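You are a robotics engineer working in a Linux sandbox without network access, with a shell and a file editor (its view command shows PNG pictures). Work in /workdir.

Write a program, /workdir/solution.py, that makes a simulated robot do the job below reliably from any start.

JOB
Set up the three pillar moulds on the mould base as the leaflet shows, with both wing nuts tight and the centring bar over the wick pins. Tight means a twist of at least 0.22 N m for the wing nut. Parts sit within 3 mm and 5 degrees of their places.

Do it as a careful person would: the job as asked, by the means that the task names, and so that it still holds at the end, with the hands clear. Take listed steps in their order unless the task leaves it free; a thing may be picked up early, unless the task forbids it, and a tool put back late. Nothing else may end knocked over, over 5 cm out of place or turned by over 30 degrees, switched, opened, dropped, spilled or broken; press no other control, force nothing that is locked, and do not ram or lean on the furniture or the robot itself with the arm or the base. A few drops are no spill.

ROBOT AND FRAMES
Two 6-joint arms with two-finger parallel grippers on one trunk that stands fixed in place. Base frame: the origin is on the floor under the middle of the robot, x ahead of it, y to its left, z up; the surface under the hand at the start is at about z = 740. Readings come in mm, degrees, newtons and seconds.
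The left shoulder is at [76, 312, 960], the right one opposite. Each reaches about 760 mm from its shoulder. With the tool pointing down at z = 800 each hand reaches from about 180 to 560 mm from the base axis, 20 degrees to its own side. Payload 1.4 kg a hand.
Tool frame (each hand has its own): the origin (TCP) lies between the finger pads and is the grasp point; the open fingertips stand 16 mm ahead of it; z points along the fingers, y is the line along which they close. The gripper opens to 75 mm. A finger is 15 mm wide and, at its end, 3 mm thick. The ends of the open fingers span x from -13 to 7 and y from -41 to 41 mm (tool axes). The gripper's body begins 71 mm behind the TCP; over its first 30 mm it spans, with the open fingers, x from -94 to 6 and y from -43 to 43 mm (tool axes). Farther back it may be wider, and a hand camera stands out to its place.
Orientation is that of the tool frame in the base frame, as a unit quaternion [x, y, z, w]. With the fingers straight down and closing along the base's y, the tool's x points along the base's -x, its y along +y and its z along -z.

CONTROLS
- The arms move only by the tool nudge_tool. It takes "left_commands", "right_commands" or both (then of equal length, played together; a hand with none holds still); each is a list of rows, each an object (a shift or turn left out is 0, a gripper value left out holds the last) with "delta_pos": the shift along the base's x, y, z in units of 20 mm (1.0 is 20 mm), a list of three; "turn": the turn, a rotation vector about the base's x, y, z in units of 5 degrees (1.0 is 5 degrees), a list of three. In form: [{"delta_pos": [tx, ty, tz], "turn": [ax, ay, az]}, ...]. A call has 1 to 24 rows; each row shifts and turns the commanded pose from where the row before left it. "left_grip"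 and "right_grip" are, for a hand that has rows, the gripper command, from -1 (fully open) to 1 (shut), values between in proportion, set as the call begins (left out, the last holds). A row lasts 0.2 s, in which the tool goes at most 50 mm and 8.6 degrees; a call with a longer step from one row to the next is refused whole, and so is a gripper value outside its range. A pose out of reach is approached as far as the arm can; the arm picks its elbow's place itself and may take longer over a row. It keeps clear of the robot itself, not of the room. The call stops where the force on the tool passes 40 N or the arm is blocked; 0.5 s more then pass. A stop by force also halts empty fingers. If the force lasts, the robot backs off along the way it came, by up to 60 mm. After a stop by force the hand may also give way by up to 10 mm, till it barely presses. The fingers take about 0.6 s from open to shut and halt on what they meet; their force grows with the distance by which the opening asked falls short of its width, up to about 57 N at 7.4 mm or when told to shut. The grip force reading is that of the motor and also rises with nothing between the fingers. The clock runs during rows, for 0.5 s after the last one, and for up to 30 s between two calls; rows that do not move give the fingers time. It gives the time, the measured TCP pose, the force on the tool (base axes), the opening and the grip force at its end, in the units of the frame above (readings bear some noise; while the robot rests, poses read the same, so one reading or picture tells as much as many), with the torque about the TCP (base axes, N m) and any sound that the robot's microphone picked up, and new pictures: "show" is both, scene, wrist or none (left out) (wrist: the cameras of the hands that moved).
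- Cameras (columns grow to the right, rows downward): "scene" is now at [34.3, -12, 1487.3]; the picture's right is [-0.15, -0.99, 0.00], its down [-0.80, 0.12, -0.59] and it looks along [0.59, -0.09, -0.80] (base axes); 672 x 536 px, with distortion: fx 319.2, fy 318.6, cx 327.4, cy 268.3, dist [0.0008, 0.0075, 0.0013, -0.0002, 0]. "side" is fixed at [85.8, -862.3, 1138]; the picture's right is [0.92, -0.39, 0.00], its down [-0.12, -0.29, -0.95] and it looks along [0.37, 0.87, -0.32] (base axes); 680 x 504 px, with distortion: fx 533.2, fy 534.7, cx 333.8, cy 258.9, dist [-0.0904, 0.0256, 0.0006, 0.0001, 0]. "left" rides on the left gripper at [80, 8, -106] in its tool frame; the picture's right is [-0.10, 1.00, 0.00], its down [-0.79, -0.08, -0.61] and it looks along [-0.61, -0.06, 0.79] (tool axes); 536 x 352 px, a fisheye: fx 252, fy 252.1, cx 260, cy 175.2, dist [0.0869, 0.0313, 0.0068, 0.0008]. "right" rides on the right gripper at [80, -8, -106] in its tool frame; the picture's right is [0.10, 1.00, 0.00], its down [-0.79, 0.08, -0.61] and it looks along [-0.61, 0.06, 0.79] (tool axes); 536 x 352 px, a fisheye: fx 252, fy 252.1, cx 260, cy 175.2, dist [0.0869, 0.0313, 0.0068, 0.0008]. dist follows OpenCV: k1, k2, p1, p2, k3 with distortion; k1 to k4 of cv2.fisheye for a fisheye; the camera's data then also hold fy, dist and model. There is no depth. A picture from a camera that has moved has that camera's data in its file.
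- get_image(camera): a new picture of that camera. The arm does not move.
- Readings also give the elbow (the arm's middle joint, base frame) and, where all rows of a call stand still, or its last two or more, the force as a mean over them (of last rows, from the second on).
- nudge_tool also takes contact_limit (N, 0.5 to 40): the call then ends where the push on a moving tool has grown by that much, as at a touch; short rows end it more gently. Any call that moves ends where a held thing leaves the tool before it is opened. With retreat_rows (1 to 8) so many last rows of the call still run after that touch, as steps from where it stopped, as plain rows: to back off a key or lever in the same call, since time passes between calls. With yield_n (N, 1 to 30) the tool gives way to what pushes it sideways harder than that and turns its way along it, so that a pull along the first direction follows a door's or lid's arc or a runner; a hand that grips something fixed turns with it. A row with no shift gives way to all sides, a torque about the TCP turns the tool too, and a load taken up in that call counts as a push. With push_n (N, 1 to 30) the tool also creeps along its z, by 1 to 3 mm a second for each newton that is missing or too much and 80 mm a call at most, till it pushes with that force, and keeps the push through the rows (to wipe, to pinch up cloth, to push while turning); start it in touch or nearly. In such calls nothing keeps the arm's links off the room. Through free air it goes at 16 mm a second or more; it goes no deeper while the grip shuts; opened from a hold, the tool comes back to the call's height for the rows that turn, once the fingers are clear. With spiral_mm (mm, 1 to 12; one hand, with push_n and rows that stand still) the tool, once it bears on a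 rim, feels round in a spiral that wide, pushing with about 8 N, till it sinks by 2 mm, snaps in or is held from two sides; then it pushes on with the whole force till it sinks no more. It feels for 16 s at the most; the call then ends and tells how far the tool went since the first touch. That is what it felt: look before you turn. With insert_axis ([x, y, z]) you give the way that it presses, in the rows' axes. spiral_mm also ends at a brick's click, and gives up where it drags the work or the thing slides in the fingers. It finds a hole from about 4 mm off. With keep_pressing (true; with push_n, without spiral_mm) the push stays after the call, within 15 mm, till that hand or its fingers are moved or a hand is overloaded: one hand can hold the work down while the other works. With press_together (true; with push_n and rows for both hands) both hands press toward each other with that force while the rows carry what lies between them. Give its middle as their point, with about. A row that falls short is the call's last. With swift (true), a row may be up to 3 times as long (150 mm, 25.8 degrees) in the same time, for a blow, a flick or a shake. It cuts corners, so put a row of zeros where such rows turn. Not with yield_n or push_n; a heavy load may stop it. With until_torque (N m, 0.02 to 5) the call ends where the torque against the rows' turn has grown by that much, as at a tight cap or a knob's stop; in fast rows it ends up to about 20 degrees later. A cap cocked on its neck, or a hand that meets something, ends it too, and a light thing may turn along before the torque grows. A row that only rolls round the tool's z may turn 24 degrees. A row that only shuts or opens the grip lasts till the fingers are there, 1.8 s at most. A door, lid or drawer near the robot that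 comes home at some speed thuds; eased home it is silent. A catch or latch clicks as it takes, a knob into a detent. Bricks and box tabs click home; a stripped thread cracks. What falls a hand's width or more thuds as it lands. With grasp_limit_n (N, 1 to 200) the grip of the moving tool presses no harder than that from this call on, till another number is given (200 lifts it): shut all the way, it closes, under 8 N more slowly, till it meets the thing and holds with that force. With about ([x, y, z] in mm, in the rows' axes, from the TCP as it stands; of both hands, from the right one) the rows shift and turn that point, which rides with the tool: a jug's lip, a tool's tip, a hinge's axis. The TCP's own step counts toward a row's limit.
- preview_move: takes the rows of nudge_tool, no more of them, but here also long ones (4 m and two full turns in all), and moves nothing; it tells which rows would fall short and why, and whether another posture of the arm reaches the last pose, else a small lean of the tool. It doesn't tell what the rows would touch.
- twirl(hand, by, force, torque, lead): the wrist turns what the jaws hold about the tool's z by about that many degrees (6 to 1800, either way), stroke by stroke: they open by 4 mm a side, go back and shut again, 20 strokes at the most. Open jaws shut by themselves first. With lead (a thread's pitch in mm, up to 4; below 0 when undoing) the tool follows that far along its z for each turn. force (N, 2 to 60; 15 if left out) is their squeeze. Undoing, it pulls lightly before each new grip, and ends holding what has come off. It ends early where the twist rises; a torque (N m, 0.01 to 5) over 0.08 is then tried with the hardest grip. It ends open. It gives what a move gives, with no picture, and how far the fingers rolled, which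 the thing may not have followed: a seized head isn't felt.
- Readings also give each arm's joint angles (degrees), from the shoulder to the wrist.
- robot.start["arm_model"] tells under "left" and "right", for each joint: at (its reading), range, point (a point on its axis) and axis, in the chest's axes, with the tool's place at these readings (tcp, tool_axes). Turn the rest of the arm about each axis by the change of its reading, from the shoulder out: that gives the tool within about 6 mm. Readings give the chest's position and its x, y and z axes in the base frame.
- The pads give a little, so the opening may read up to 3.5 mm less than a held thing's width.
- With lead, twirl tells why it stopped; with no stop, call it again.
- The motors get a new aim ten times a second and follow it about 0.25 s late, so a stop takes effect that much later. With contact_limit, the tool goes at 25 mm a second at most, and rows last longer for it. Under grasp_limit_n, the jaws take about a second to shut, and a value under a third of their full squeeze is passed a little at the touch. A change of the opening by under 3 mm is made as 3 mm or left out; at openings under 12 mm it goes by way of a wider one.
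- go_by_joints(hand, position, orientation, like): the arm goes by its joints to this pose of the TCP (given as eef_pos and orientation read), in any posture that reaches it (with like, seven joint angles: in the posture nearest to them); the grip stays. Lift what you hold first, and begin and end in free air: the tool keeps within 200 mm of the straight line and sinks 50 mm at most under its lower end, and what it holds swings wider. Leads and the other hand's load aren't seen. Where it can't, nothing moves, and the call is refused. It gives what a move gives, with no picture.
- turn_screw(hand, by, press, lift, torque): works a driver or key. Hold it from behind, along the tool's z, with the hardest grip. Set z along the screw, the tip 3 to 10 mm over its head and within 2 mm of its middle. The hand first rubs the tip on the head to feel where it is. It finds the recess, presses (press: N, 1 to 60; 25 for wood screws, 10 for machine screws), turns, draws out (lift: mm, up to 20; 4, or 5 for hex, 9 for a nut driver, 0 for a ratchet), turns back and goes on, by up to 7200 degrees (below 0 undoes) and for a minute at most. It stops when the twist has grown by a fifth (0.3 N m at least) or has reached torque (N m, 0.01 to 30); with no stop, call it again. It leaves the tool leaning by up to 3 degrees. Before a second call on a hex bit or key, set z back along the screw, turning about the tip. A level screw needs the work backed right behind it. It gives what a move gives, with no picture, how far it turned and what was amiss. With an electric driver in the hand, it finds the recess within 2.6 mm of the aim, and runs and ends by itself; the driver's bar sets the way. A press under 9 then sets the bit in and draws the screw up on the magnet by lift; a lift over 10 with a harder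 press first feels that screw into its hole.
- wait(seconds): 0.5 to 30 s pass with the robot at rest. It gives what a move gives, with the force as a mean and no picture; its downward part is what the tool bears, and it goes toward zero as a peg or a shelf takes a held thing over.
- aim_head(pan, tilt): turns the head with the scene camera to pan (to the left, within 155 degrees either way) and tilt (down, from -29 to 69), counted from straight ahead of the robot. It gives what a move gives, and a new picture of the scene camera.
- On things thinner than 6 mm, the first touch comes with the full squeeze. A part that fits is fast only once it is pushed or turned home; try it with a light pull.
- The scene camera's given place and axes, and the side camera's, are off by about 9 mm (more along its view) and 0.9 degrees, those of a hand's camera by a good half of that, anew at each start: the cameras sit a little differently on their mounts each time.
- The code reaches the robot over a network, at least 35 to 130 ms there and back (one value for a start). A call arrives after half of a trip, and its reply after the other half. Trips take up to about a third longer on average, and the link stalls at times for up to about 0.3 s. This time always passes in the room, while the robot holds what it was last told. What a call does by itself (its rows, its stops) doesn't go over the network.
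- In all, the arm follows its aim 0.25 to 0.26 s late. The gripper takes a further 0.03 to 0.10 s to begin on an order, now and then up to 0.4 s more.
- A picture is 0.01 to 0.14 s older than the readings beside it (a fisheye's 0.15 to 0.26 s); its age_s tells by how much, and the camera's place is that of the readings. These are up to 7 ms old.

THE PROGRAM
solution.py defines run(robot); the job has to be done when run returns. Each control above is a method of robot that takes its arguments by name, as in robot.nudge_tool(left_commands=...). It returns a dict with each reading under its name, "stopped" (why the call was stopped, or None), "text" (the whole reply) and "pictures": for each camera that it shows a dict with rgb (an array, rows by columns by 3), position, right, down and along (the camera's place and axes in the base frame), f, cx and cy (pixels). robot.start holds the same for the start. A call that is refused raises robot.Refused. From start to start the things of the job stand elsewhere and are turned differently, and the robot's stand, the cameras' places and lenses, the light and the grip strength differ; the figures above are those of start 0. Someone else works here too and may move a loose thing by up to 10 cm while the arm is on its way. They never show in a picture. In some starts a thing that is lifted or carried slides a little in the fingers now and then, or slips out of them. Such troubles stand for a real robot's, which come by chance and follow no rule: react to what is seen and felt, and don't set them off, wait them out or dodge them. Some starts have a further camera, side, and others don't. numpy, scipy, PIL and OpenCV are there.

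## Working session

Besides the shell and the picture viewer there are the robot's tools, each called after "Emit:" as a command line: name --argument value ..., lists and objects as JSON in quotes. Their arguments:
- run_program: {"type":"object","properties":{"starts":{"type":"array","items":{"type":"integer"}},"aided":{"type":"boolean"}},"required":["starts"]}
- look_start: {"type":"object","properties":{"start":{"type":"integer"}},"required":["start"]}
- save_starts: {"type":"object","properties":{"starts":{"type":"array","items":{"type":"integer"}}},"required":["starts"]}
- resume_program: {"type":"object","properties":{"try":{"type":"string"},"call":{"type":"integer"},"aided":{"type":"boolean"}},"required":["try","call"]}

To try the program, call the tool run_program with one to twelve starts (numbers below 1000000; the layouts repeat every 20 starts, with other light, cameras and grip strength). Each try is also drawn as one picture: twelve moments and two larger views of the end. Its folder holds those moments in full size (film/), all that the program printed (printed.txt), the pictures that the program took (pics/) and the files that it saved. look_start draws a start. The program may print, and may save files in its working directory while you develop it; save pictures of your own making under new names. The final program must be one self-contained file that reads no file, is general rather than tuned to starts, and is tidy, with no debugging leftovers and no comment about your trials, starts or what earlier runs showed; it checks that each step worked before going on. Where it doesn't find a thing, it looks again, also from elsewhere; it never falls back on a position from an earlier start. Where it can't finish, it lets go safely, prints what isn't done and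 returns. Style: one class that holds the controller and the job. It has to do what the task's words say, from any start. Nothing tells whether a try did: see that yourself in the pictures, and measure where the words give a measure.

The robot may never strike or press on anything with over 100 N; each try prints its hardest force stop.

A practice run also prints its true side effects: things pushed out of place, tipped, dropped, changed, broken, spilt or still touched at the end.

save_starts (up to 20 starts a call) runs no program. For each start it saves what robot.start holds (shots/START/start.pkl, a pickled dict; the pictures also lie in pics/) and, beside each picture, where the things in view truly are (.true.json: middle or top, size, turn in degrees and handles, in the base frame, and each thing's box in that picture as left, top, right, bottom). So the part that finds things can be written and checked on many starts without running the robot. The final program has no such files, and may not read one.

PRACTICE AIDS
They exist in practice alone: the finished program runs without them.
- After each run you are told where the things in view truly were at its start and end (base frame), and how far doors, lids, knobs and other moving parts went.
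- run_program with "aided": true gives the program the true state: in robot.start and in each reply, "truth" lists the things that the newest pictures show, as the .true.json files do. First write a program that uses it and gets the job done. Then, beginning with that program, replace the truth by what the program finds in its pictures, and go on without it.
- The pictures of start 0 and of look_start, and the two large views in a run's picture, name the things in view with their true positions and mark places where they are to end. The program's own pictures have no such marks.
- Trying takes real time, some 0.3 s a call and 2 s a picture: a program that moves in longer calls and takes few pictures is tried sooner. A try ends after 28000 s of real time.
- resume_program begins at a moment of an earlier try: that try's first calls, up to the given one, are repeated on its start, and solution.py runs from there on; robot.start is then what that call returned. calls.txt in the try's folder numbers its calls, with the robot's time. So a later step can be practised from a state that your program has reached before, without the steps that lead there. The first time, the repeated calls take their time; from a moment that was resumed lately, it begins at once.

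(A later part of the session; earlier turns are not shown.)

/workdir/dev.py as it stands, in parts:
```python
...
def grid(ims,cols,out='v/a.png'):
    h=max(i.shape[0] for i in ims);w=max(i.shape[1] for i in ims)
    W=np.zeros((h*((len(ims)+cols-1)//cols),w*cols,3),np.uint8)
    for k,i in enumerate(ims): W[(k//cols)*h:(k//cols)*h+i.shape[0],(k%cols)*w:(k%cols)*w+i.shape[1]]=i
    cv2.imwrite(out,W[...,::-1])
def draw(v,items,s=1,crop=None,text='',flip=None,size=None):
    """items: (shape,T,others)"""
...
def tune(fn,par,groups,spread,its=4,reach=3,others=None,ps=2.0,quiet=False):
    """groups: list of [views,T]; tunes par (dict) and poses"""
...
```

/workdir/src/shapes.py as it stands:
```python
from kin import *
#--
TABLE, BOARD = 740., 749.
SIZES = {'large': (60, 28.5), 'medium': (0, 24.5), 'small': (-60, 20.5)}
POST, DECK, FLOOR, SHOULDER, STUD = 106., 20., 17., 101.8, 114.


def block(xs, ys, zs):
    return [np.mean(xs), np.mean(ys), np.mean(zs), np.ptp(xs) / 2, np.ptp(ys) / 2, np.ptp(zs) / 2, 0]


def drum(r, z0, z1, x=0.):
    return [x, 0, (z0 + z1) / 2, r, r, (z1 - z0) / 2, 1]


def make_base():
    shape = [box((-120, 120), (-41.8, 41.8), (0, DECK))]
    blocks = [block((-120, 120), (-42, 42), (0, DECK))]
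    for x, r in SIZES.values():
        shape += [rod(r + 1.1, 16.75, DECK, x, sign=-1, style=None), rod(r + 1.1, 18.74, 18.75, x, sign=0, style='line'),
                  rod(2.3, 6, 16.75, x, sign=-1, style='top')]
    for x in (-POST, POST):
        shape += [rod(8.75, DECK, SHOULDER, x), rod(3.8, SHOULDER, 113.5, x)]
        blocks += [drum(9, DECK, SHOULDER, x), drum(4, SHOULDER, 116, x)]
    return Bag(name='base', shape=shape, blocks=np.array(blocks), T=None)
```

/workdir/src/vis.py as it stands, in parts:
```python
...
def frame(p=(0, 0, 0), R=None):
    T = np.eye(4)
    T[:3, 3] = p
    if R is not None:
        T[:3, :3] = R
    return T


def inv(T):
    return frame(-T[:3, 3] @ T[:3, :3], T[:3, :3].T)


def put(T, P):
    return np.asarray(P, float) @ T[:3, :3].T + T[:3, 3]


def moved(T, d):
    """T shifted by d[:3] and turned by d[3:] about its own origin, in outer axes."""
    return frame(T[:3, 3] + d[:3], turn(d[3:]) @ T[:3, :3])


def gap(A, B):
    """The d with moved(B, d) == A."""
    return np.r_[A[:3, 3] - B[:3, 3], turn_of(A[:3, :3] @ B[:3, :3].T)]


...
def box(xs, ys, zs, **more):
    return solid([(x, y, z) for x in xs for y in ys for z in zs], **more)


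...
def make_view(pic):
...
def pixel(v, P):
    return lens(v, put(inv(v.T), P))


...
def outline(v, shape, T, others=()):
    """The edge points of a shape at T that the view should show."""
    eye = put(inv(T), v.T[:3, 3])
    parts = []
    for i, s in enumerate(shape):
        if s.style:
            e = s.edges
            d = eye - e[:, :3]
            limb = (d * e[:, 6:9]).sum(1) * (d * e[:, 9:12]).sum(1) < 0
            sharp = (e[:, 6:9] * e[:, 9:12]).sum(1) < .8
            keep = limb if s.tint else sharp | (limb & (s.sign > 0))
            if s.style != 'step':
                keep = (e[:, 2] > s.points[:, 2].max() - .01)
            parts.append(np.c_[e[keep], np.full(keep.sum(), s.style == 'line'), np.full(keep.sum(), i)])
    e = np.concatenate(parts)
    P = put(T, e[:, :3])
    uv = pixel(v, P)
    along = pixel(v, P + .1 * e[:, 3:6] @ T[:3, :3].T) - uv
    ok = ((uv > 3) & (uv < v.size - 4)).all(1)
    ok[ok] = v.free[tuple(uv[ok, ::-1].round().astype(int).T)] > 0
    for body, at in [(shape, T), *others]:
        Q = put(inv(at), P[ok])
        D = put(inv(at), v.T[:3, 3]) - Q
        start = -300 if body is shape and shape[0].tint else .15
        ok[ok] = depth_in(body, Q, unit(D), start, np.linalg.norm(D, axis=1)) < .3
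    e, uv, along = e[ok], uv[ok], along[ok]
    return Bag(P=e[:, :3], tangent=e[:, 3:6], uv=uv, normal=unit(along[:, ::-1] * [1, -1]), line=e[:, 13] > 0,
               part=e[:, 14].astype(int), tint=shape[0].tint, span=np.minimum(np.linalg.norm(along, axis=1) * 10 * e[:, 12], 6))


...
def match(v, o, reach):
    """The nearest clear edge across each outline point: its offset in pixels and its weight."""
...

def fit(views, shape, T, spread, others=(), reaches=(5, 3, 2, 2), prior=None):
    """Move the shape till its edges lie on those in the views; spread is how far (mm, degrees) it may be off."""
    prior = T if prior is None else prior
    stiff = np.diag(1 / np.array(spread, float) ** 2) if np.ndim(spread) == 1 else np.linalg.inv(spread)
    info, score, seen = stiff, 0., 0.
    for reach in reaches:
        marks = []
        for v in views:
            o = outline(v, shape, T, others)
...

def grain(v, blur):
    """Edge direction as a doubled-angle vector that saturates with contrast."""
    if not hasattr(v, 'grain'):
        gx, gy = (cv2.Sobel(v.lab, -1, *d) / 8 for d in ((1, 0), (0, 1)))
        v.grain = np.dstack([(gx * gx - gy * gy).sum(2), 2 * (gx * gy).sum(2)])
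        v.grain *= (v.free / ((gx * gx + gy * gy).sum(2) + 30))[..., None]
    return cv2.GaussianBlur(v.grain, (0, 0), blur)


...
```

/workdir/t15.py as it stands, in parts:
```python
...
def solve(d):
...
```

View /workdir/v/a.png

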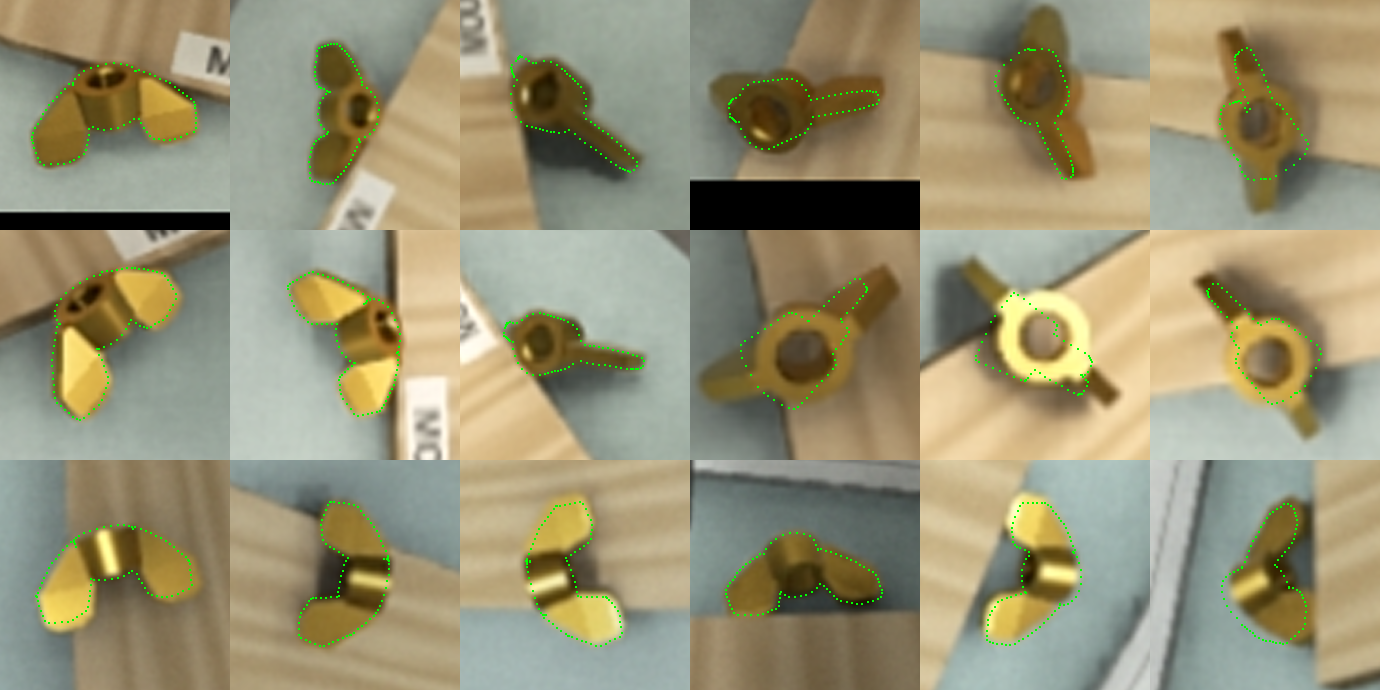

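```bash
cd /workdir; python - <<'E'
s=open('src/vis.py').read()
a=s.index("def fit("); b=s.index("def grain(")
s=s[:a]+'''def fit(views, shape, T, doubt, others=(), reaches=(5, 3, 2, 2), prior=None, slack=.01):
    """Move the shape till its edges lie on those in the views.

    doubt is how far (mm, degrees) the prior may be off; each view may be shifted by about slack mm."""
    prior = T if prior is None else prior
    n = 6 + 2 * len(views)
    stiff = np.diag([0] * 6 + [(np.linalg.norm(v.T[:3, 3] - T[:3, 3]) / v.f[0] / slack) ** 2 for v in views for _ in 'uv'])
    stiff[:6, :6] = np.diag(1 / np.array(doubt, float) ** 2) if np.ndim(doubt) == 1 else np.linalg.inv(doubt)
    shifts = np.zeros((len(views), 2))
    for reach in reaches:
        rows, misses, weights, spans = [], [], [], []
        for i, v in enumerate(views):
            o = outline(v, shape, T, others)
            if len(o.P) > 5:
                A = np.zeros((len(o.P), n))
                A[:, :6] = np.transpose([((pixel(v, put(moved(T, d), o.P)) - o.uv) * o.normal).sum(1) * 20
                                         for d in np.eye(6) / 20])
                A[:, 6 + 2 * i:8 + 2 * i] = o.normal
                o.uv = o.uv + shifts[i]
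                offset, weight = match(v, o, reach)
                rows, misses, weights, spans = rows + [A], misses + [-offset], weights + [weight], spans + [o.span]
        if not rows:
            return Bag(T=T, score=0., seen=0., info=stiff[:6, :6])
        A, r, weight, span = map(np.concatenate, (rows, misses, weights, spans))
        d = np.zeros(n)
        for soft in (reach / 2, reach / 3, reach / 4, reach / 5):
            w = .5 * weight * span / (1 + ((r + A @ d) / soft) ** 2)
            info = A.T @ (A * w[:, None]) + stiff
            d = -np.linalg.solve(info, A.T @ (w * r) + stiff @ np.r_[gap(T, prior), shifts.ravel()])
        T, shifts = moved(T, d[:6]), shifts + d[6:].reshape(-1, 2)
    return Bag(T=T, score=(weight * span) @ np.exp(-(r + A @ d) ** 2) / span.sum(), seen=span.sum(),
               info=np.linalg.inv(np.linalg.inv(info)[:6, :6]))


'''+s[b:]
s=s.replace('''            keep = limb if s.tint else sharp | (limb & (s.sign > 0))
            if s.style != 'step':
''','''            keep = limb if s.tint or s.style == 'limb' else sharp | (limb & (s.sign > 0))
            if s.style in ('line', 'top'):
''')
open('src/vis.py','w').write(s)
E
cat > t19.py <<'E'
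from t17 import *
seen={}
for n in N:
    for t in n.all:
        if 'board' in t['name'] or 'leaf' in t['name']: seen[n.run,t['name']]=t
for k,t in seen.items(): print(k,t['centre'],t['size'],t['yaw'])
def views(run,side,keys):
    out=[]
    for n in N:
        if n.run==run and n.side==side and any(k in n.name for k in keys):
            v=make_view({**n.pic,'rgb':n.rgb}); v.T=n.T; out.append(v)
    return out
sb=lambda L,W,H,x0,x1,y,h:[box((-L,L),(-W,W),(0,H)),box((x0,x1),(-y,y),(H,h))]
cb=lambda L,W,H,a,w,y0,y1,h:[box((-L,L),(-W,W),(0,H))]+[box((s*a-w,s*a+w),(y0,y1),(H,h)) for s in(-1,1)]
G=[[views(r,'left',('tube','pin','seal')),frame([x,y,740])] for r,x,y in(('011_start7',360,155),('011_start16',410,255),('011_start29',460,55))]
p=tune(sb,dict(L=110,W=100,H=9,x0=80,x1=102,y=90,h=31),G,[4,4,2,1,1,2],its=7,reach=6,quiet=True,ps=5); ims=[draw(v,[(sb(**p),G[1][1])]) for v in G[1][0][2:5]]; print([g[1][:3,3] for g in G])
G=[[views(r,'right',('plate','nut','bar')),frame([x,y,740])] for r,x,y in(('011_start7',360,-395),('011_start16',410,-295),('011_start29',460,-495))]
p=tune(cb,dict(L=130,W=110,H=9,a=62,w=4,y0=-106,y1=2,h=18),G,[4,4,2,1,1,2],its=7,reach=6,quiet=True,ps=5); ims+=[draw(v,[(cb(**p),G[1][1])]) for v in G[1][0][:3]]; print([g[1][:3,3] for g in G])
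grid(ims,3)
E
python t19.py
```

```text
('009_start9', 'clamp board') [460.0, -495.0, 749.0] [220.0, 260.0, 18.0] -90.0
('011_start7', 'clamp board') [360.0, -395.0, 749.0] [220.0, 260.0, 18.0] -90.0
('011_start7', 'seal board') [360.0, 155.0, 755.0] [220.0, 260.0, 31.0] -90.0
('011_start16', 'seal board') [410.0, 255.0, 755.0] [220.0, 260.0, 31.0] -90.0
('011_start16', 'clamp board') [410.0, -295.0, 749.0] [220.0, 260.0, 18.0] -90.0
0.376 {'L': 111.29, 'W': 99.28, 'H': 7.03, 'x0': 81.77, 'x1': 109.77, 'y': 95.0, 'h': 28.32}
[array([356.94, 154.32, 741.43]), array([406.7 , 254.76, 739.32]), array([455.25,  51.48, 743.82])]
0.532 {'L': 130.34, 'W': 109.85, 'H': 6.94, 'a': 60.39, 'w': 3.8, 'y0': -106.28, 'y1': 1.67, 'h': 15.59}
[array([ 360.3 , -396.4 ,  741.02]), array([ 410.92, -295.3 ,  742.86]), array([ 460.58, -496.8 ,  740.68])]
```

View /workdir/v/a.png

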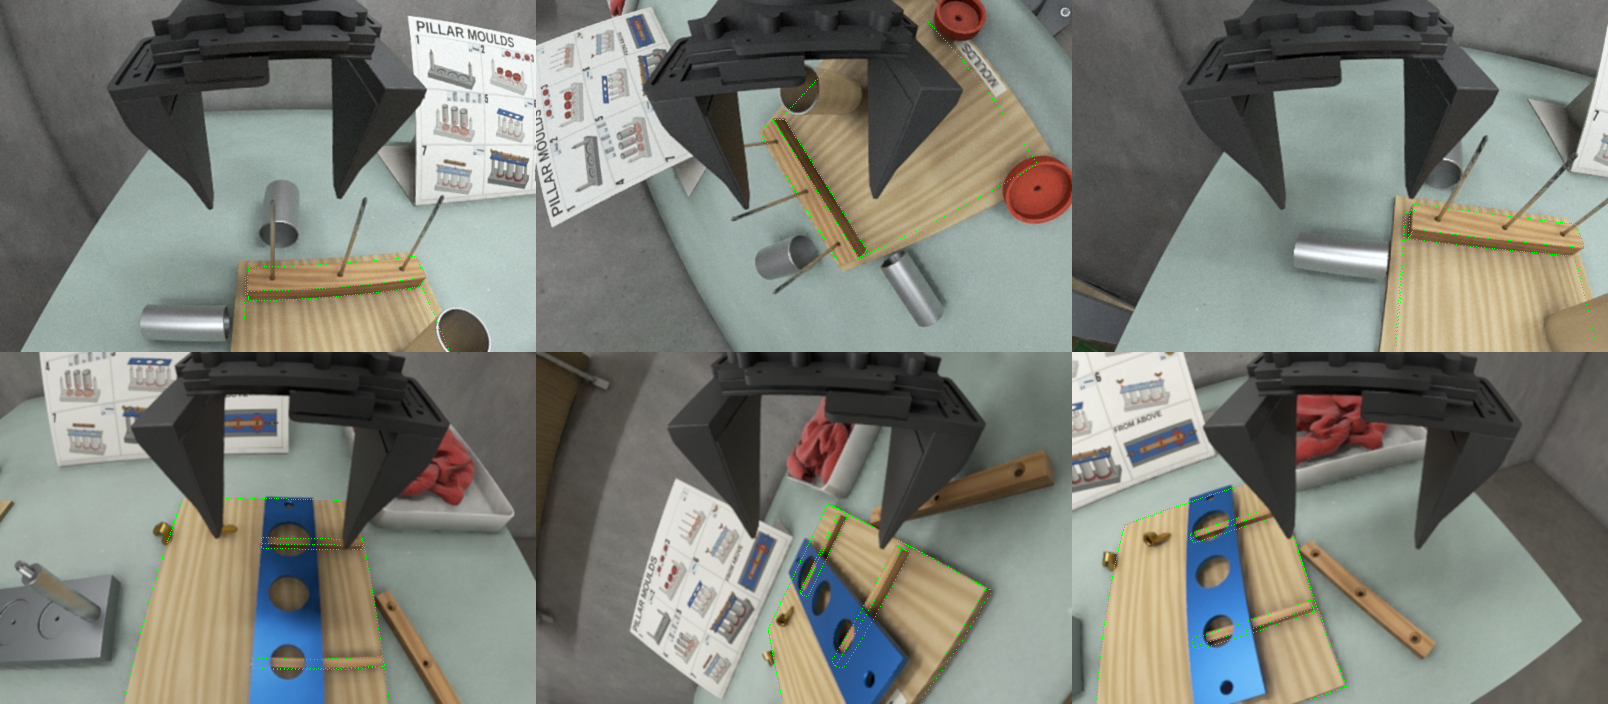

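```bash
cd /workdir; ls; wc -l src/*.py; cat src/vis.py
```

```text
003_start18.pkl
003_start5.pkl
D.pkl
G.pkl
H.pkl
N.pkl
build.py
cam.py
dev.py
fake.py
layouts.txt
lib0.py
mont.py
nutfit.pkl
old_vis.py
pics
runs
shots
solution.py
src
start0
t1.py
t10.py
t11.py
t12.py
t13.py
t14.py
t15.py
t16.py
t17.py
t18.py
t19.py
t2.py
t3.py
t4.py
t5.py
t6.py
t7.py
t8.py
t9.py
t_list.py
t_list2.py
tmp
v
x1.py
x2.py
x3.py
  166 src/ctl.py
  155 src/kin.py
   25 src/shapes.py
  287 src/vis.py
  633 total
from types import SimpleNamespace as Bag

import cv2
import numpy as np
from scipy.optimize import least_squares
from scipy.spatial import ConvexHull
from scipy.spatial.transform import Rotation

X, Y, Z = np.eye(3)


def unit(v):
    v = np.asarray(v, float)
    return v / (np.linalg.norm(v, axis=-1, keepdims=True) + 1e-12)


def turn(v):
    """Rotation matrix of a rotation vector in degrees."""
    return cv2.Rodrigues(np.radians(np.asarray(v, float)))[0]


def turn_of(R):
    return Rotation.from_matrix(R).as_rotvec(degrees=True)


def frame(p=(0, 0, 0), R=None):
    T = np.eye(4)
    T[:3, 3] = p
    if R is not None:
        T[:3, :3] = R
    return T


def inv(T):
    return frame(-T[:3, 3] @ T[:3, :3], T[:3, :3].T)


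def put(T, P):
    return np.asarray(P, float) @ T[:3, :3].T + T[:3, 3]


def moved(T, d):
    """T shifted by d[:3] and turned by d[3:] about its own origin, in outer axes."""
    return frame(T[:3, 3] + d[:3], turn(d[3:]) @ T[:3, :3])


def gap(A, B):
    """The d with moved(B, d) == A."""
    return np.r_[A[:3, 3] - B[:3, 3], turn_of(A[:3, :3] @ B[:3, :3].T)]


def solid(points, sign=1, style='step', pitch=3.0, tint=None):
    """A convex body (sign 1) or cavity (sign -1) with sample points along its edges."""
    points = np.asarray(points, float)
    hull = ConvexHull(points)
    normals = hull.equations[:, :3]
    rows = []
    for i, face in enumerate(hull.simplices):
        for k, j in enumerate(hull.neighbors[i]):
            if j > i and normals[i] @ normals[j] < .99999:
                a, b = points[np.delete(face, k)]
                length = np.linalg.norm(b - a)
                n = max(1, round(length / pitch))
                rows += [np.r_[a + (b - a) * (s + .5) / n, (b - a) / length, normals[i], normals[j], length / n]
                         for s in range(n)]
    return Bag(sign=sign, style=style, tint=tint, planes=np.unique(hull.equations.round(5), axis=0), edges=np.array(rows),
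               points=points[hull.vertices], centre=points.mean(0),
               reach=np.linalg.norm(points - points.mean(0), axis=1).max())


def ring(r, z, x=0., n=None):
    a = np.linspace(0, 2 * np.pi, n or (48 if r > 12 else 24 if r > 3 else 16), endpoint=False)
    r = r / np.cos(a[1] / 2) ** .7
    return np.c_[x + r * np.cos(a), r * np.sin(a), z + 0 * a]


def rod(r, z0, z1, x=0., r1=None, **more):
    low = ring(r, z0, x)
    return solid(np.r_[low, ring(r1 or r, z1, x, len(low))], **more)


def box(xs, ys, zs, **more):
    return solid([(x, y, z) for x in xs for y in ys for z in zs], **more)


def depth_in(solids, P, D, start=.15, end=None):
    """How much material the rays P + t D pass for t from start to end."""
    total = np.zeros(len(P))
    end = np.full(len(P), 1e4) if end is None else end
    for s in solids:
        w = s.centre - P
        near = np.flatnonzero((w * w).sum(1) - (w * D).sum(1) ** 2 < s.reach ** 2)
        if len(near):
            rate = D[near] @ s.planes[:, :3].T
            t = -(P[near] @ s.planes[:, :3].T + s.planes[:, 3]) / np.where(abs(rate) < 1e-9, 1e-9, rate)
            t0 = np.maximum(np.where(rate <= -1e-9, t, -1e9).max(1), start)
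            t1 = np.minimum(np.where(rate > -1e-9, t, 1e9).min(1), end[near])
            total[near] += s.sign * np.maximum(t1 - t0, 0)
    return total


def make_view(pic):
    rgb = pic['rgb']
    axes = Rotation.from_matrix(np.array([pic['right'], pic['down'], pic['along']], float).T).as_matrix()
    v = Bag(rgb=rgb, T=frame(pic['position'], axes), f=np.array([pic['f'], pic.get('fy', pic['f'])]),
            c=np.array([pic['cx'], pic['cy']]), k=np.array(pic.get('dist', np.zeros(5)), float),
            fish=pic.get('model') == 'fisheye', size=np.array(rgb.shape[1::-1]))
    smooth = cv2.GaussianBlur(rgb.astype(np.float32), (0, 0), .6)
    r, g, b = np.moveaxis(smooth, 2, 0)
    level = np.percentile(g, 80)
    v.smooth, v.level = smooth, level
    v.lab = np.dstack([(r + g + b) / 3, 1.6 * (r - g), 1.1 * ((r + g) / 2 - b)]) * np.float32(180 / level)
    total = r + g + b + .15 * level
    v.tints = {'red': (r - g) / total / .33, 'blue': (b - r) / total / .3, 'brass': (np.minimum(r, g) - b) / total / .24}
    v.images = {None: v.lab, **{name: np.minimum(t, 1.1)[..., None] * 120 for name, t in v.tints.items()}}
    v.free = np.ones(rgb.shape[:2], np.uint8)
    if v.fish:
        dark = ((smooth.max(2) < .48 * level) & (np.ptp(smooth, axis=2) < .12 * level)).astype(np.uint8)
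        _, labels = cv2.connectedComponents(cv2.morphologyEx(dark, cv2.MORPH_OPEN, np.ones((3, 3))))
        hand = np.isin(labels, np.setdiff1d(labels[-70:, 180:340], [0])).astype(np.uint8)
        v.hand = hand
        v.free = 1 - cv2.dilate(hand, np.ones((7, 7)))
    return v


def lens(v, C):
    """Pixels of points given in the camera's frame."""
    k = v.k
    if v.fish:
        r = np.hypot(C[..., 0], C[..., 1]) + 1e-9
        t = np.minimum(np.arctan2(r, C[..., 2]), 1.6)
        m = t * np.polyval([k[3], k[2], k[1], k[0], 1], t * t) / r
        return C[..., :2] * m[..., None] * v.f + v.c
    x, y = np.moveaxis(np.clip(C[..., :2] / np.maximum(C[..., 2:], 1), -2, 2), -1, 0)
    rr = x * x + y * y
    m = np.polyval([k[4], k[1], k[0], 1], rr)
    return np.stack([x * m + 2 * k[2] * x * y + k[3] * (rr + 2 * x * x),
                     y * m + 2 * k[3] * x * y + k[2] * (rr + 2 * y * y)], -1) * v.f + v.c


def pixel(v, P):
    return lens(v, put(inv(v.T), P))


def ray(v, uv):
    uv = np.asarray(uv, float)
    w = (uv - v.c) / v.f
    for _ in range(40):
        r = np.linalg.norm(w, axis=-1, keepdims=True) + 1e-9
        C = np.concatenate([w * np.sin(r) / r, np.cos(r)] if v.fish else [w, r * 0 + 1], -1)
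        w = w + .5 * (uv - lens(v, C * 100)) / v.f
    return unit(C) @ v.T[:3, :3].T


def at_height(v, uv, z):
    d = ray(v, uv)
    return v.T[:3, 3] + d * ((z - v.T[2, 3]) / np.minimum(d[..., 2], -.05))[..., None]


def sample(image, uv):
    flat = uv.reshape(-1, 2).astype(np.float32)
    flat = np.r_[flat, np.zeros((-len(flat) % 512, 2), np.float32)].reshape(-1, 512, 2)
    out = cv2.remap(image, flat, None, cv2.INTER_LINEAR, borderMode=cv2.BORDER_REPLICATE)
    return out.reshape((-1,) + image.shape[2:])[:uv.size // 2].reshape(uv.shape[:-1] + image.shape[2:])


def outline(v, shape, T, others=()):
    """The edge points of a shape at T that the view should show."""
    eye = put(inv(T), v.T[:3, 3])
    parts = []
    for i, s in enumerate(shape):
        if s.style:
            e = s.edges
            d = eye - e[:, :3]
            limb = (d * e[:, 6:9]).sum(1) * (d * e[:, 9:12]).sum(1) < 0
            sharp = (e[:, 6:9] * e[:, 9:12]).sum(1) < .8
            keep = limb if s.tint or s.style == 'limb' else sharp | (limb & (s.sign > 0))
            if s.style in ('line', 'top'):
                keep = (e[:, 2] > s.points[:, 2].max() - .01)
            parts.append(np.c_[e[keep], np.full(keep.sum(), s.style == 'line'), np.full(keep.sum(), i)])
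    e = np.concatenate(parts)
    P = put(T, e[:, :3])
    uv = pixel(v, P)
    along = pixel(v, P + .1 * e[:, 3:6] @ T[:3, :3].T) - uv
    ok = ((uv > 3) & (uv < v.size - 4)).all(1)
    ok[ok] = v.free[tuple(uv[ok, ::-1].round().astype(int).T)] > 0
    for body, at in [(shape, T), *others]:
        Q = put(inv(at), P[ok])
        D = put(inv(at), v.T[:3, 3]) - Q
        start = -300 if body is shape and shape[0].tint else .15
        ok[ok] = depth_in(body, Q, unit(D), start, np.linalg.norm(D, axis=1)) < .3
    e, uv, along = e[ok], uv[ok], along[ok]
    return Bag(P=e[:, :3], tangent=e[:, 3:6], uv=uv, normal=unit(along[:, ::-1] * [1, -1]), line=e[:, 13] > 0,
               part=e[:, 14].astype(int), tint=shape[0].tint, span=np.minimum(np.linalg.norm(along, axis=1) * 10 * e[:, 12], 6))


def profiles(v, o, reach):
    """Edge strength across each outline point, every half pixel."""
    s = np.arange(-2 * reach - 3, 2 * reach + 3.1) / 2
    along = o.normal[:, ::-1] * [1, -1]
    uv = o.uv[:, None, None] + o.normal[:, None, None] * s[:, None, None] + along[:, None, None] * np.c_[[-1, 0, 1]]
    I = sample(v.images[o.tint], uv).mean(2)
    step = np.linalg.norm(I[:, 4:-2] - I[:, 2:-4], axis=2)
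    dip = np.maximum(np.minimum(I[:, 6:, 0], I[:, :-6, 0]) - I[:, 3:-3, 0], 0)
    dip = np.where(dip > 0, (I[:, 6:, 0] + I[:, :-6, 0]) / 2 - I[:, 3:-3, 0], 0)
    return s[3:-3], np.where(o.line[:, None], dip, step)


def match(v, o, reach):
    """The nearest clear edge across each outline point: its offset in pixels and its weight."""
    s, g = profiles(v, o, reach)
    mid, before, after = g[:, 1:-1], g[:, :-2], g[:, 2:]
    worth = (mid >= before) * (mid > after) * mid / (mid + 12) * np.exp(-(s[1:-1] / reach) ** 2)
    i = np.arange(len(g)), worth.argmax(1)
    offset = s[1:-1][i[1]] + .25 * (after[i] - before[i]) / np.maximum(2 * mid[i] - before[i] - after[i], 1e-3)
    weight = (worth[i] > 0) * mid[i] ** 2 / (mid[i] ** 2 + 36)
    return np.clip(offset, -reach, reach), weight


def fit(views, shape, T, doubt, others=(), reaches=(5, 3, 2, 2), prior=None, slack=.01):
    """Move the shape till its edges lie on those in the views.

    doubt is how far (mm, degrees) the prior may be off; each view may be shifted by about slack mm."""
    prior = T if prior is None else prior
    n = 6 + 2 * len(views)
    stiff = np.diag([0] * 6 + [(np.linalg.norm(v.T[:3, 3] - T[:3, 3]) / v.f[0] / slack) ** 2 for v in views for _ in 'uv'])
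    stiff[:6, :6] = np.diag(1 / np.array(doubt, float) ** 2) if np.ndim(doubt) == 1 else np.linalg.inv(doubt)
    shifts = np.zeros((len(views), 2))
    for reach in reaches:
        rows, misses, weights, spans = [], [], [], []
        for i, v in enumerate(views):
            o = outline(v, shape, T, others)
            if len(o.P) > 5:
                A = np.zeros((len(o.P), n))
                A[:, :6] = np.transpose([((pixel(v, put(moved(T, d), o.P)) - o.uv) * o.normal).sum(1) * 20
                                         for d in np.eye(6) / 20])
                A[:, 6 + 2 * i:8 + 2 * i] = o.normal
                o.uv = o.uv + shifts[i]
                offset, weight = match(v, o, reach)
                rows, misses, weights, spans = rows + [A], misses + [-offset], weights + [weight], spans + [o.span]
        if not rows:
            return Bag(T=T, score=0., seen=0., info=stiff[:6, :6])
        A, r, weight, span = map(np.concatenate, (rows, misses, weights, spans))
        d = np.zeros(n)
        for soft in (reach / 2, reach / 3, reach / 4, reach / 5):
            w = .5 * weight * span / (1 + ((r + A @ d) / soft) ** 2)
            info = A.T @ (A * w[:, None]) + stiff
            d = -np.linalg.solve(info, A.T @ (w * r) + stiff @ np.r_[gap(T, prior), shifts.ravel()])
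        T, shifts = moved(T, d[:6]), shifts + d[6:].reshape(-1, 2)
    return Bag(T=T, score=(weight * span) @ np.exp(-(r + A @ d) ** 2) / span.sum(), seen=span.sum(),
               info=np.linalg.inv(np.linalg.inv(info)[:6, :6]))


def grain(v, blur):
    """Edge direction as a doubled-angle vector that saturates with contrast."""
    if not hasattr(v, 'grain'):
        gx, gy = (cv2.Sobel(v.lab, -1, *d) / 8 for d in ((1, 0), (0, 1)))
        v.grain = np.dstack([(gx * gx - gy * gy).sum(2), 2 * (gx * gy).sum(2)])
        v.grain *= (v.free / ((gx * gx + gy * gy).sum(2) + 30))[..., None]
    return cv2.GaussianBlur(v.grain, (0, 0), blur)


def slide(v, shape, T, reach, others=(), turns=(0,), scales=(1,)):
    """Search shifts of the outline within reach pixels; gives the pose that fits best."""
    o = outline(v, shape, T, others)
    if len(o.P) < 6:
        return T
    field = grain(v, 1.2)
    eye = v.T[:3, 3]
    middle = put(T, o.P).mean(0)
    sight = unit(middle - eye)
    across = unit(np.cross(sight, v.T[:3, 1]))
    plane = np.array([across, np.cross(sight, across)]) * np.linalg.norm(middle - eye) / v.f[0]
    steps = np.arange(-reach, reach + .1, 1.5)
    steps = np.stack(np.meshgrid(steps, steps), -1).reshape(-1, 2)
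    double = np.c_[o.normal[:, 0] ** 2 - o.normal[:, 1] ** 2, 2 * o.normal.prod(1)] * o.span[:, None]
    best = []
    for angle in turns:
        for scale in scales:
            S = frame(middle + (middle - eye) * (scale - 1), turn(sight * angle)) @ frame(-middle) @ T
            P = put(S, o.P)
            uv = pixel(v, P)
            slope = np.array([pixel(v, P + d) - uv for d in plane])
            votes = np.einsum('snk,nk->s', sample(field, uv + np.tensordot(steps, slope, 1)), double)
            votes *= 1 - .15 * (steps ** 2).sum(1) / reach ** 2
            best.append((votes.max(), frame(steps[votes.argmax()] @ plane) @ S))
    return max(best, key=lambda b: b[0])[1]
```

```bash
cd /workdir; cat src/kin.py src/shapes.py
```

```text
from vis import *
#--
JOINTS = [0, 1, 3, 4, 5, 6]
STRAIGHT = 28


def spin(axis, degrees):
    """Rotation matrices about one axis for an array of angles."""
    K = np.cross(np.eye(3), axis)
    a = np.radians(degrees)[..., None, None]
    return np.eye(3) + np.sin(a) * K + (1 - np.cos(a)) * (K @ K)


def angle(axis, a, b):
    """The angle from a to b about the axis, in degrees."""
    return np.degrees(np.arctan2(np.cross(a, b) @ axis, (a * b).sum(-1) - (a @ axis) * (b @ axis)))


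def wrap(degrees, period=360):
    return (degrees + period / 2) % period - period / 2


def reading(reply, side):
    return frame(reply[side + '_eef_pos'], Rotation.from_quat(reply[side + '_orientation']).as_matrix())


def make_arm(start, side):
    model = start['arm_model'][side]
    chest = frame(start['chest position'], np.array(start['chest axes']).T)
    arm = Bag(side=side, at=np.array(model['at'])[JOINTS], limits=np.array(model['range'])[JOINTS],
              points=put(chest, model['point'])[JOINTS], axes=unit(model['axis'])[JOINTS] @ chest[:3, :3].T,
              home=chest @ frame(model['tcp'], Rotation.from_matrix(np.array(model['tool_axes']).T).as_matrix()))
    arm.wrist = arm.points[5] + arm.axes[5] * ((arm.points[4] - arm.points[5]) @ arm.axes[5])
    return arm


def links(arm, q):
    """How far each of the six links has moved from its place in the arm's model; q may be an array of postures."""
    q = np.asarray(q, float)
    out = np.zeros((6,) + q.shape[:-1] + (4, 4))
    out[..., 3, 3] = 1
    for i, (point, axis) in enumerate(zip(arm.points, arm.axes)):
        R = spin(axis, q[..., i] - arm.at[i])
        out[i, ..., :3, :3], out[i, ..., :3, 3] = R, point - R @ point
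        if i:
            out[i] = out[i - 1] @ out[i]
    return out


def forward(arm, q):
    return links(arm, q)[5] @ arm.home


def inverse(arm, T):
    """The elbow-up joint angles for one or many tool poses; NaN where the arm is too short."""
    up, pitch, _, _, swing, roll = arm.axes
    foot, shoulder, elbow, forearm = arm.points[:4]

    def apply(R, v):
        return (R @ v[..., None])[..., 0]
    G = T @ inv(arm.home)
    wrist = G[..., :3, :3] @ arm.wrist + G[..., :3, 3] - foot
    outward = np.cross(up, pitch) * np.sign(np.cross(up, pitch) @ (arm.wrist - foot))
    q1 = angle(up, outward, wrist)
    R = spin(up, -q1) @ G[..., :3, :3]
    lean = angle(pitch, roll, R @ roll)
    R = spin(pitch, -lean) @ R
    q5 = angle(swing, roll, R @ roll)
    q6 = angle(roll, swing, spin(swing, -q5) @ R @ swing)
    span = apply(spin(up, -q1), wrist) + foot - spin(pitch, lean) @ (arm.wrist - forearm) - shoulder
    upper, lower = elbow - shoulder, forearm - elbow
    a, b = np.linalg.norm(upper), np.linalg.norm(lower)
    cos = ((span * span).sum(-1) - a * a - b * b) / (2 * a * b)
    bend = angle(pitch, upper, lower)
    q3 = np.sign(bend) * np.degrees(np.arccos(np.where(abs(cos) < 1, cos, np.nan))) - bend
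    q2 = angle(pitch, upper + spin(pitch, q3) @ lower, span)
    middle = arm.limits.mean(1)
    return middle + wrap(arm.at + np.stack([q1, q2, q3, lean - q2 - q3, q5, q6], -1) - middle)


def jacobian(arm, q):
    """The tool's shift (mm) and turn (degrees) for a degree of each joint."""
    L = links(arm, q)
    axes = np.einsum('ijk,ik->ij', L[:, :3, :3], arm.axes)
    points = np.einsum('ijk,ik->ij', L[:, :3, :3], arm.points) + L[:, :3, 3]
    return np.c_[np.radians(np.cross(axes, (L[5] @ arm.home)[:3, 3] - points)), axes].T


def gravity(arm, q):
    """The torque (N m) of the arm's own weight at each joint."""
    L = links(arm, q)
    p = arm.points
    masses = [(1, .6, (p[1] + p[2]) / 2), (1, .7, p[2]), (2, .5, (p[2] + p[3]) / 2), (2, .4, p[3]), (3, .4, p[4]),
              (4, .4, p[5]), (5, .7, put(arm.home, [-35, 0, -85]))]
    torque = np.zeros(np.shape(q))
    for i in range(1, 6):
        lever = sum(kg * (L[k] @ [*at, 1] - L[i] @ [*p[i], 1]) for k, kg, at in masses if k >= i)[..., :3]
        torque[..., i] = (np.cross(lever, -.0098 * Z) * (L[i][..., :3, :3] @ arm.axes[i])).sum(-1)
    return torque


def between(A, B, step=30., degrees=6.):
    """Poses on the straight way from A to B, without A."""
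    d = gap(B, A)
    n = int(max(np.linalg.norm(d[:3]) / step, np.linalg.norm(d[3:]) / degrees)) + 1
    return np.array([moved(A, d * (i + 1) / n) for i in range(n)])


def pointing(azimuth, tilt=0., roll=0.):
    """Tool axes that point down, leaning toward the azimuth by tilt and rolled about the tool's own z."""
    return spin(Z, azimuth) @ spin(Y, 180 - np.asarray(tilt, float)) @ spin(Z, roll)


def frames(p, R):
    """An array of poses from arrays of places and axes."""
    T = np.zeros(np.broadcast_shapes(np.shape(p)[:-1], np.shape(R)[:-2]) + (4, 4))
    T[..., :3, :3], T[..., :3, 3], T[..., 3, 3] = R, p, 1
    return T


def spread(*axes):
    """All combinations of the given values, one flat array for each axis."""
    return [a.ravel() for a in np.meshgrid(*(np.asarray(a, float) for a in axes), indexing='ij')]


def room(arm, q):
    """How many degrees the postures keep from the joints' limits and from a stretched elbow."""
    limits = arm.limits + [[0, 0], [0, 0], [STRAIGHT, 0], [0, 0], [15, -15], [0, 0]]
    return np.nan_to_num(np.minimum(q - limits[:, 0], limits[:, 1] - q).min(-1), nan=-99)


def hand_balls(opening):
    """Balls (x, y, z, radius) in the tool frame that fill the fingers, and those that fill the rest of the hand."""
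    fingers = []
    for z in (14.5, 11, 7, 2, -4, -11, -19, -28, -38, -48):
        r = np.interp(z, [-45, -5, 16], [13, 3.5, 1.5])
        back = np.interp(z, [-45, -38, -24, 0, 16], [-97, -70, -45, -20, -6])
        for x in np.linspace(back + r, 6.5 - r, int((6.5 - back) / max(1.8 * r, 4)) + 1):
            fingers += [(x, side * (opening / 2 + r), z, r) for side in (-1, 1)]
    body = [(x, y, -71, 15) for x in (-85, -60, -34, -8) for y in (-32, -11, 11, 32)]
    body += [(-44, 0, z, 32) for z in (-110, -140, -170)] + [(85, 0, -117, 24), (50, 0, -120, 14), (15, 0, -120, 16)]
    return np.array(fingers + body, float)


def distance(thing, P):
    """Signed distance of points from a thing's blocks (middle, half sizes, whether round about z)."""
    Q = put(inv(thing.T), P)
    least = np.full(Q.shape[:-1], 1e3)
    for block in thing.blocks:
        d = abs(Q - block[:3])
        if block[6]:
            d[..., 0], d[..., 1] = np.hypot(d[..., 0], d[..., 1]), -1e3
        d -= block[3:6]
        least = np.minimum(least, np.linalg.norm(np.maximum(d, 0), axis=-1) + np.minimum(d.max(-1), 0))
    return least
from kin import *
#--
TABLE, BOARD = 740., 749.
SIZES = {'large': (60, 28.5), 'medium': (0, 24.5), 'small': (-60, 20.5)}
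POST, DECK, FLOOR, SHOULDER, STUD = 106., 20., 17., 101.8, 114.


def block(xs, ys, zs):
    return [np.mean(xs), np.mean(ys), np.mean(zs), np.ptp(xs) / 2, np.ptp(ys) / 2, np.ptp(zs) / 2, 0]


def drum(r, z0, z1, x=0.):
    return [x, 0, (z0 + z1) / 2, r, r, (z1 - z0) / 2, 1]


def make_base():
    shape = [box((-120, 120), (-41.8, 41.8), (0, DECK))]
    blocks = [block((-120, 120), (-42, 42), (0, DECK))]
    for x, r in SIZES.values():
        shape += [rod(r + 1.1, 16.75, DECK, x, sign=-1, style=None), rod(r + 1.1, 18.74, 18.75, x, sign=0, style='line'),
                  rod(2.3, 6, 16.75, x, sign=-1, style='top')]
    for x in (-POST, POST):
        shape += [rod(8.75, DECK, SHOULDER, x), rod(3.8, SHOULDER, 113.5, x)]
        blocks += [drum(9, DECK, SHOULDER, x), drum(4, SHOULDER, 116, x)]
    return Bag(name='base', shape=shape, blocks=np.array(blocks), T=None)
```

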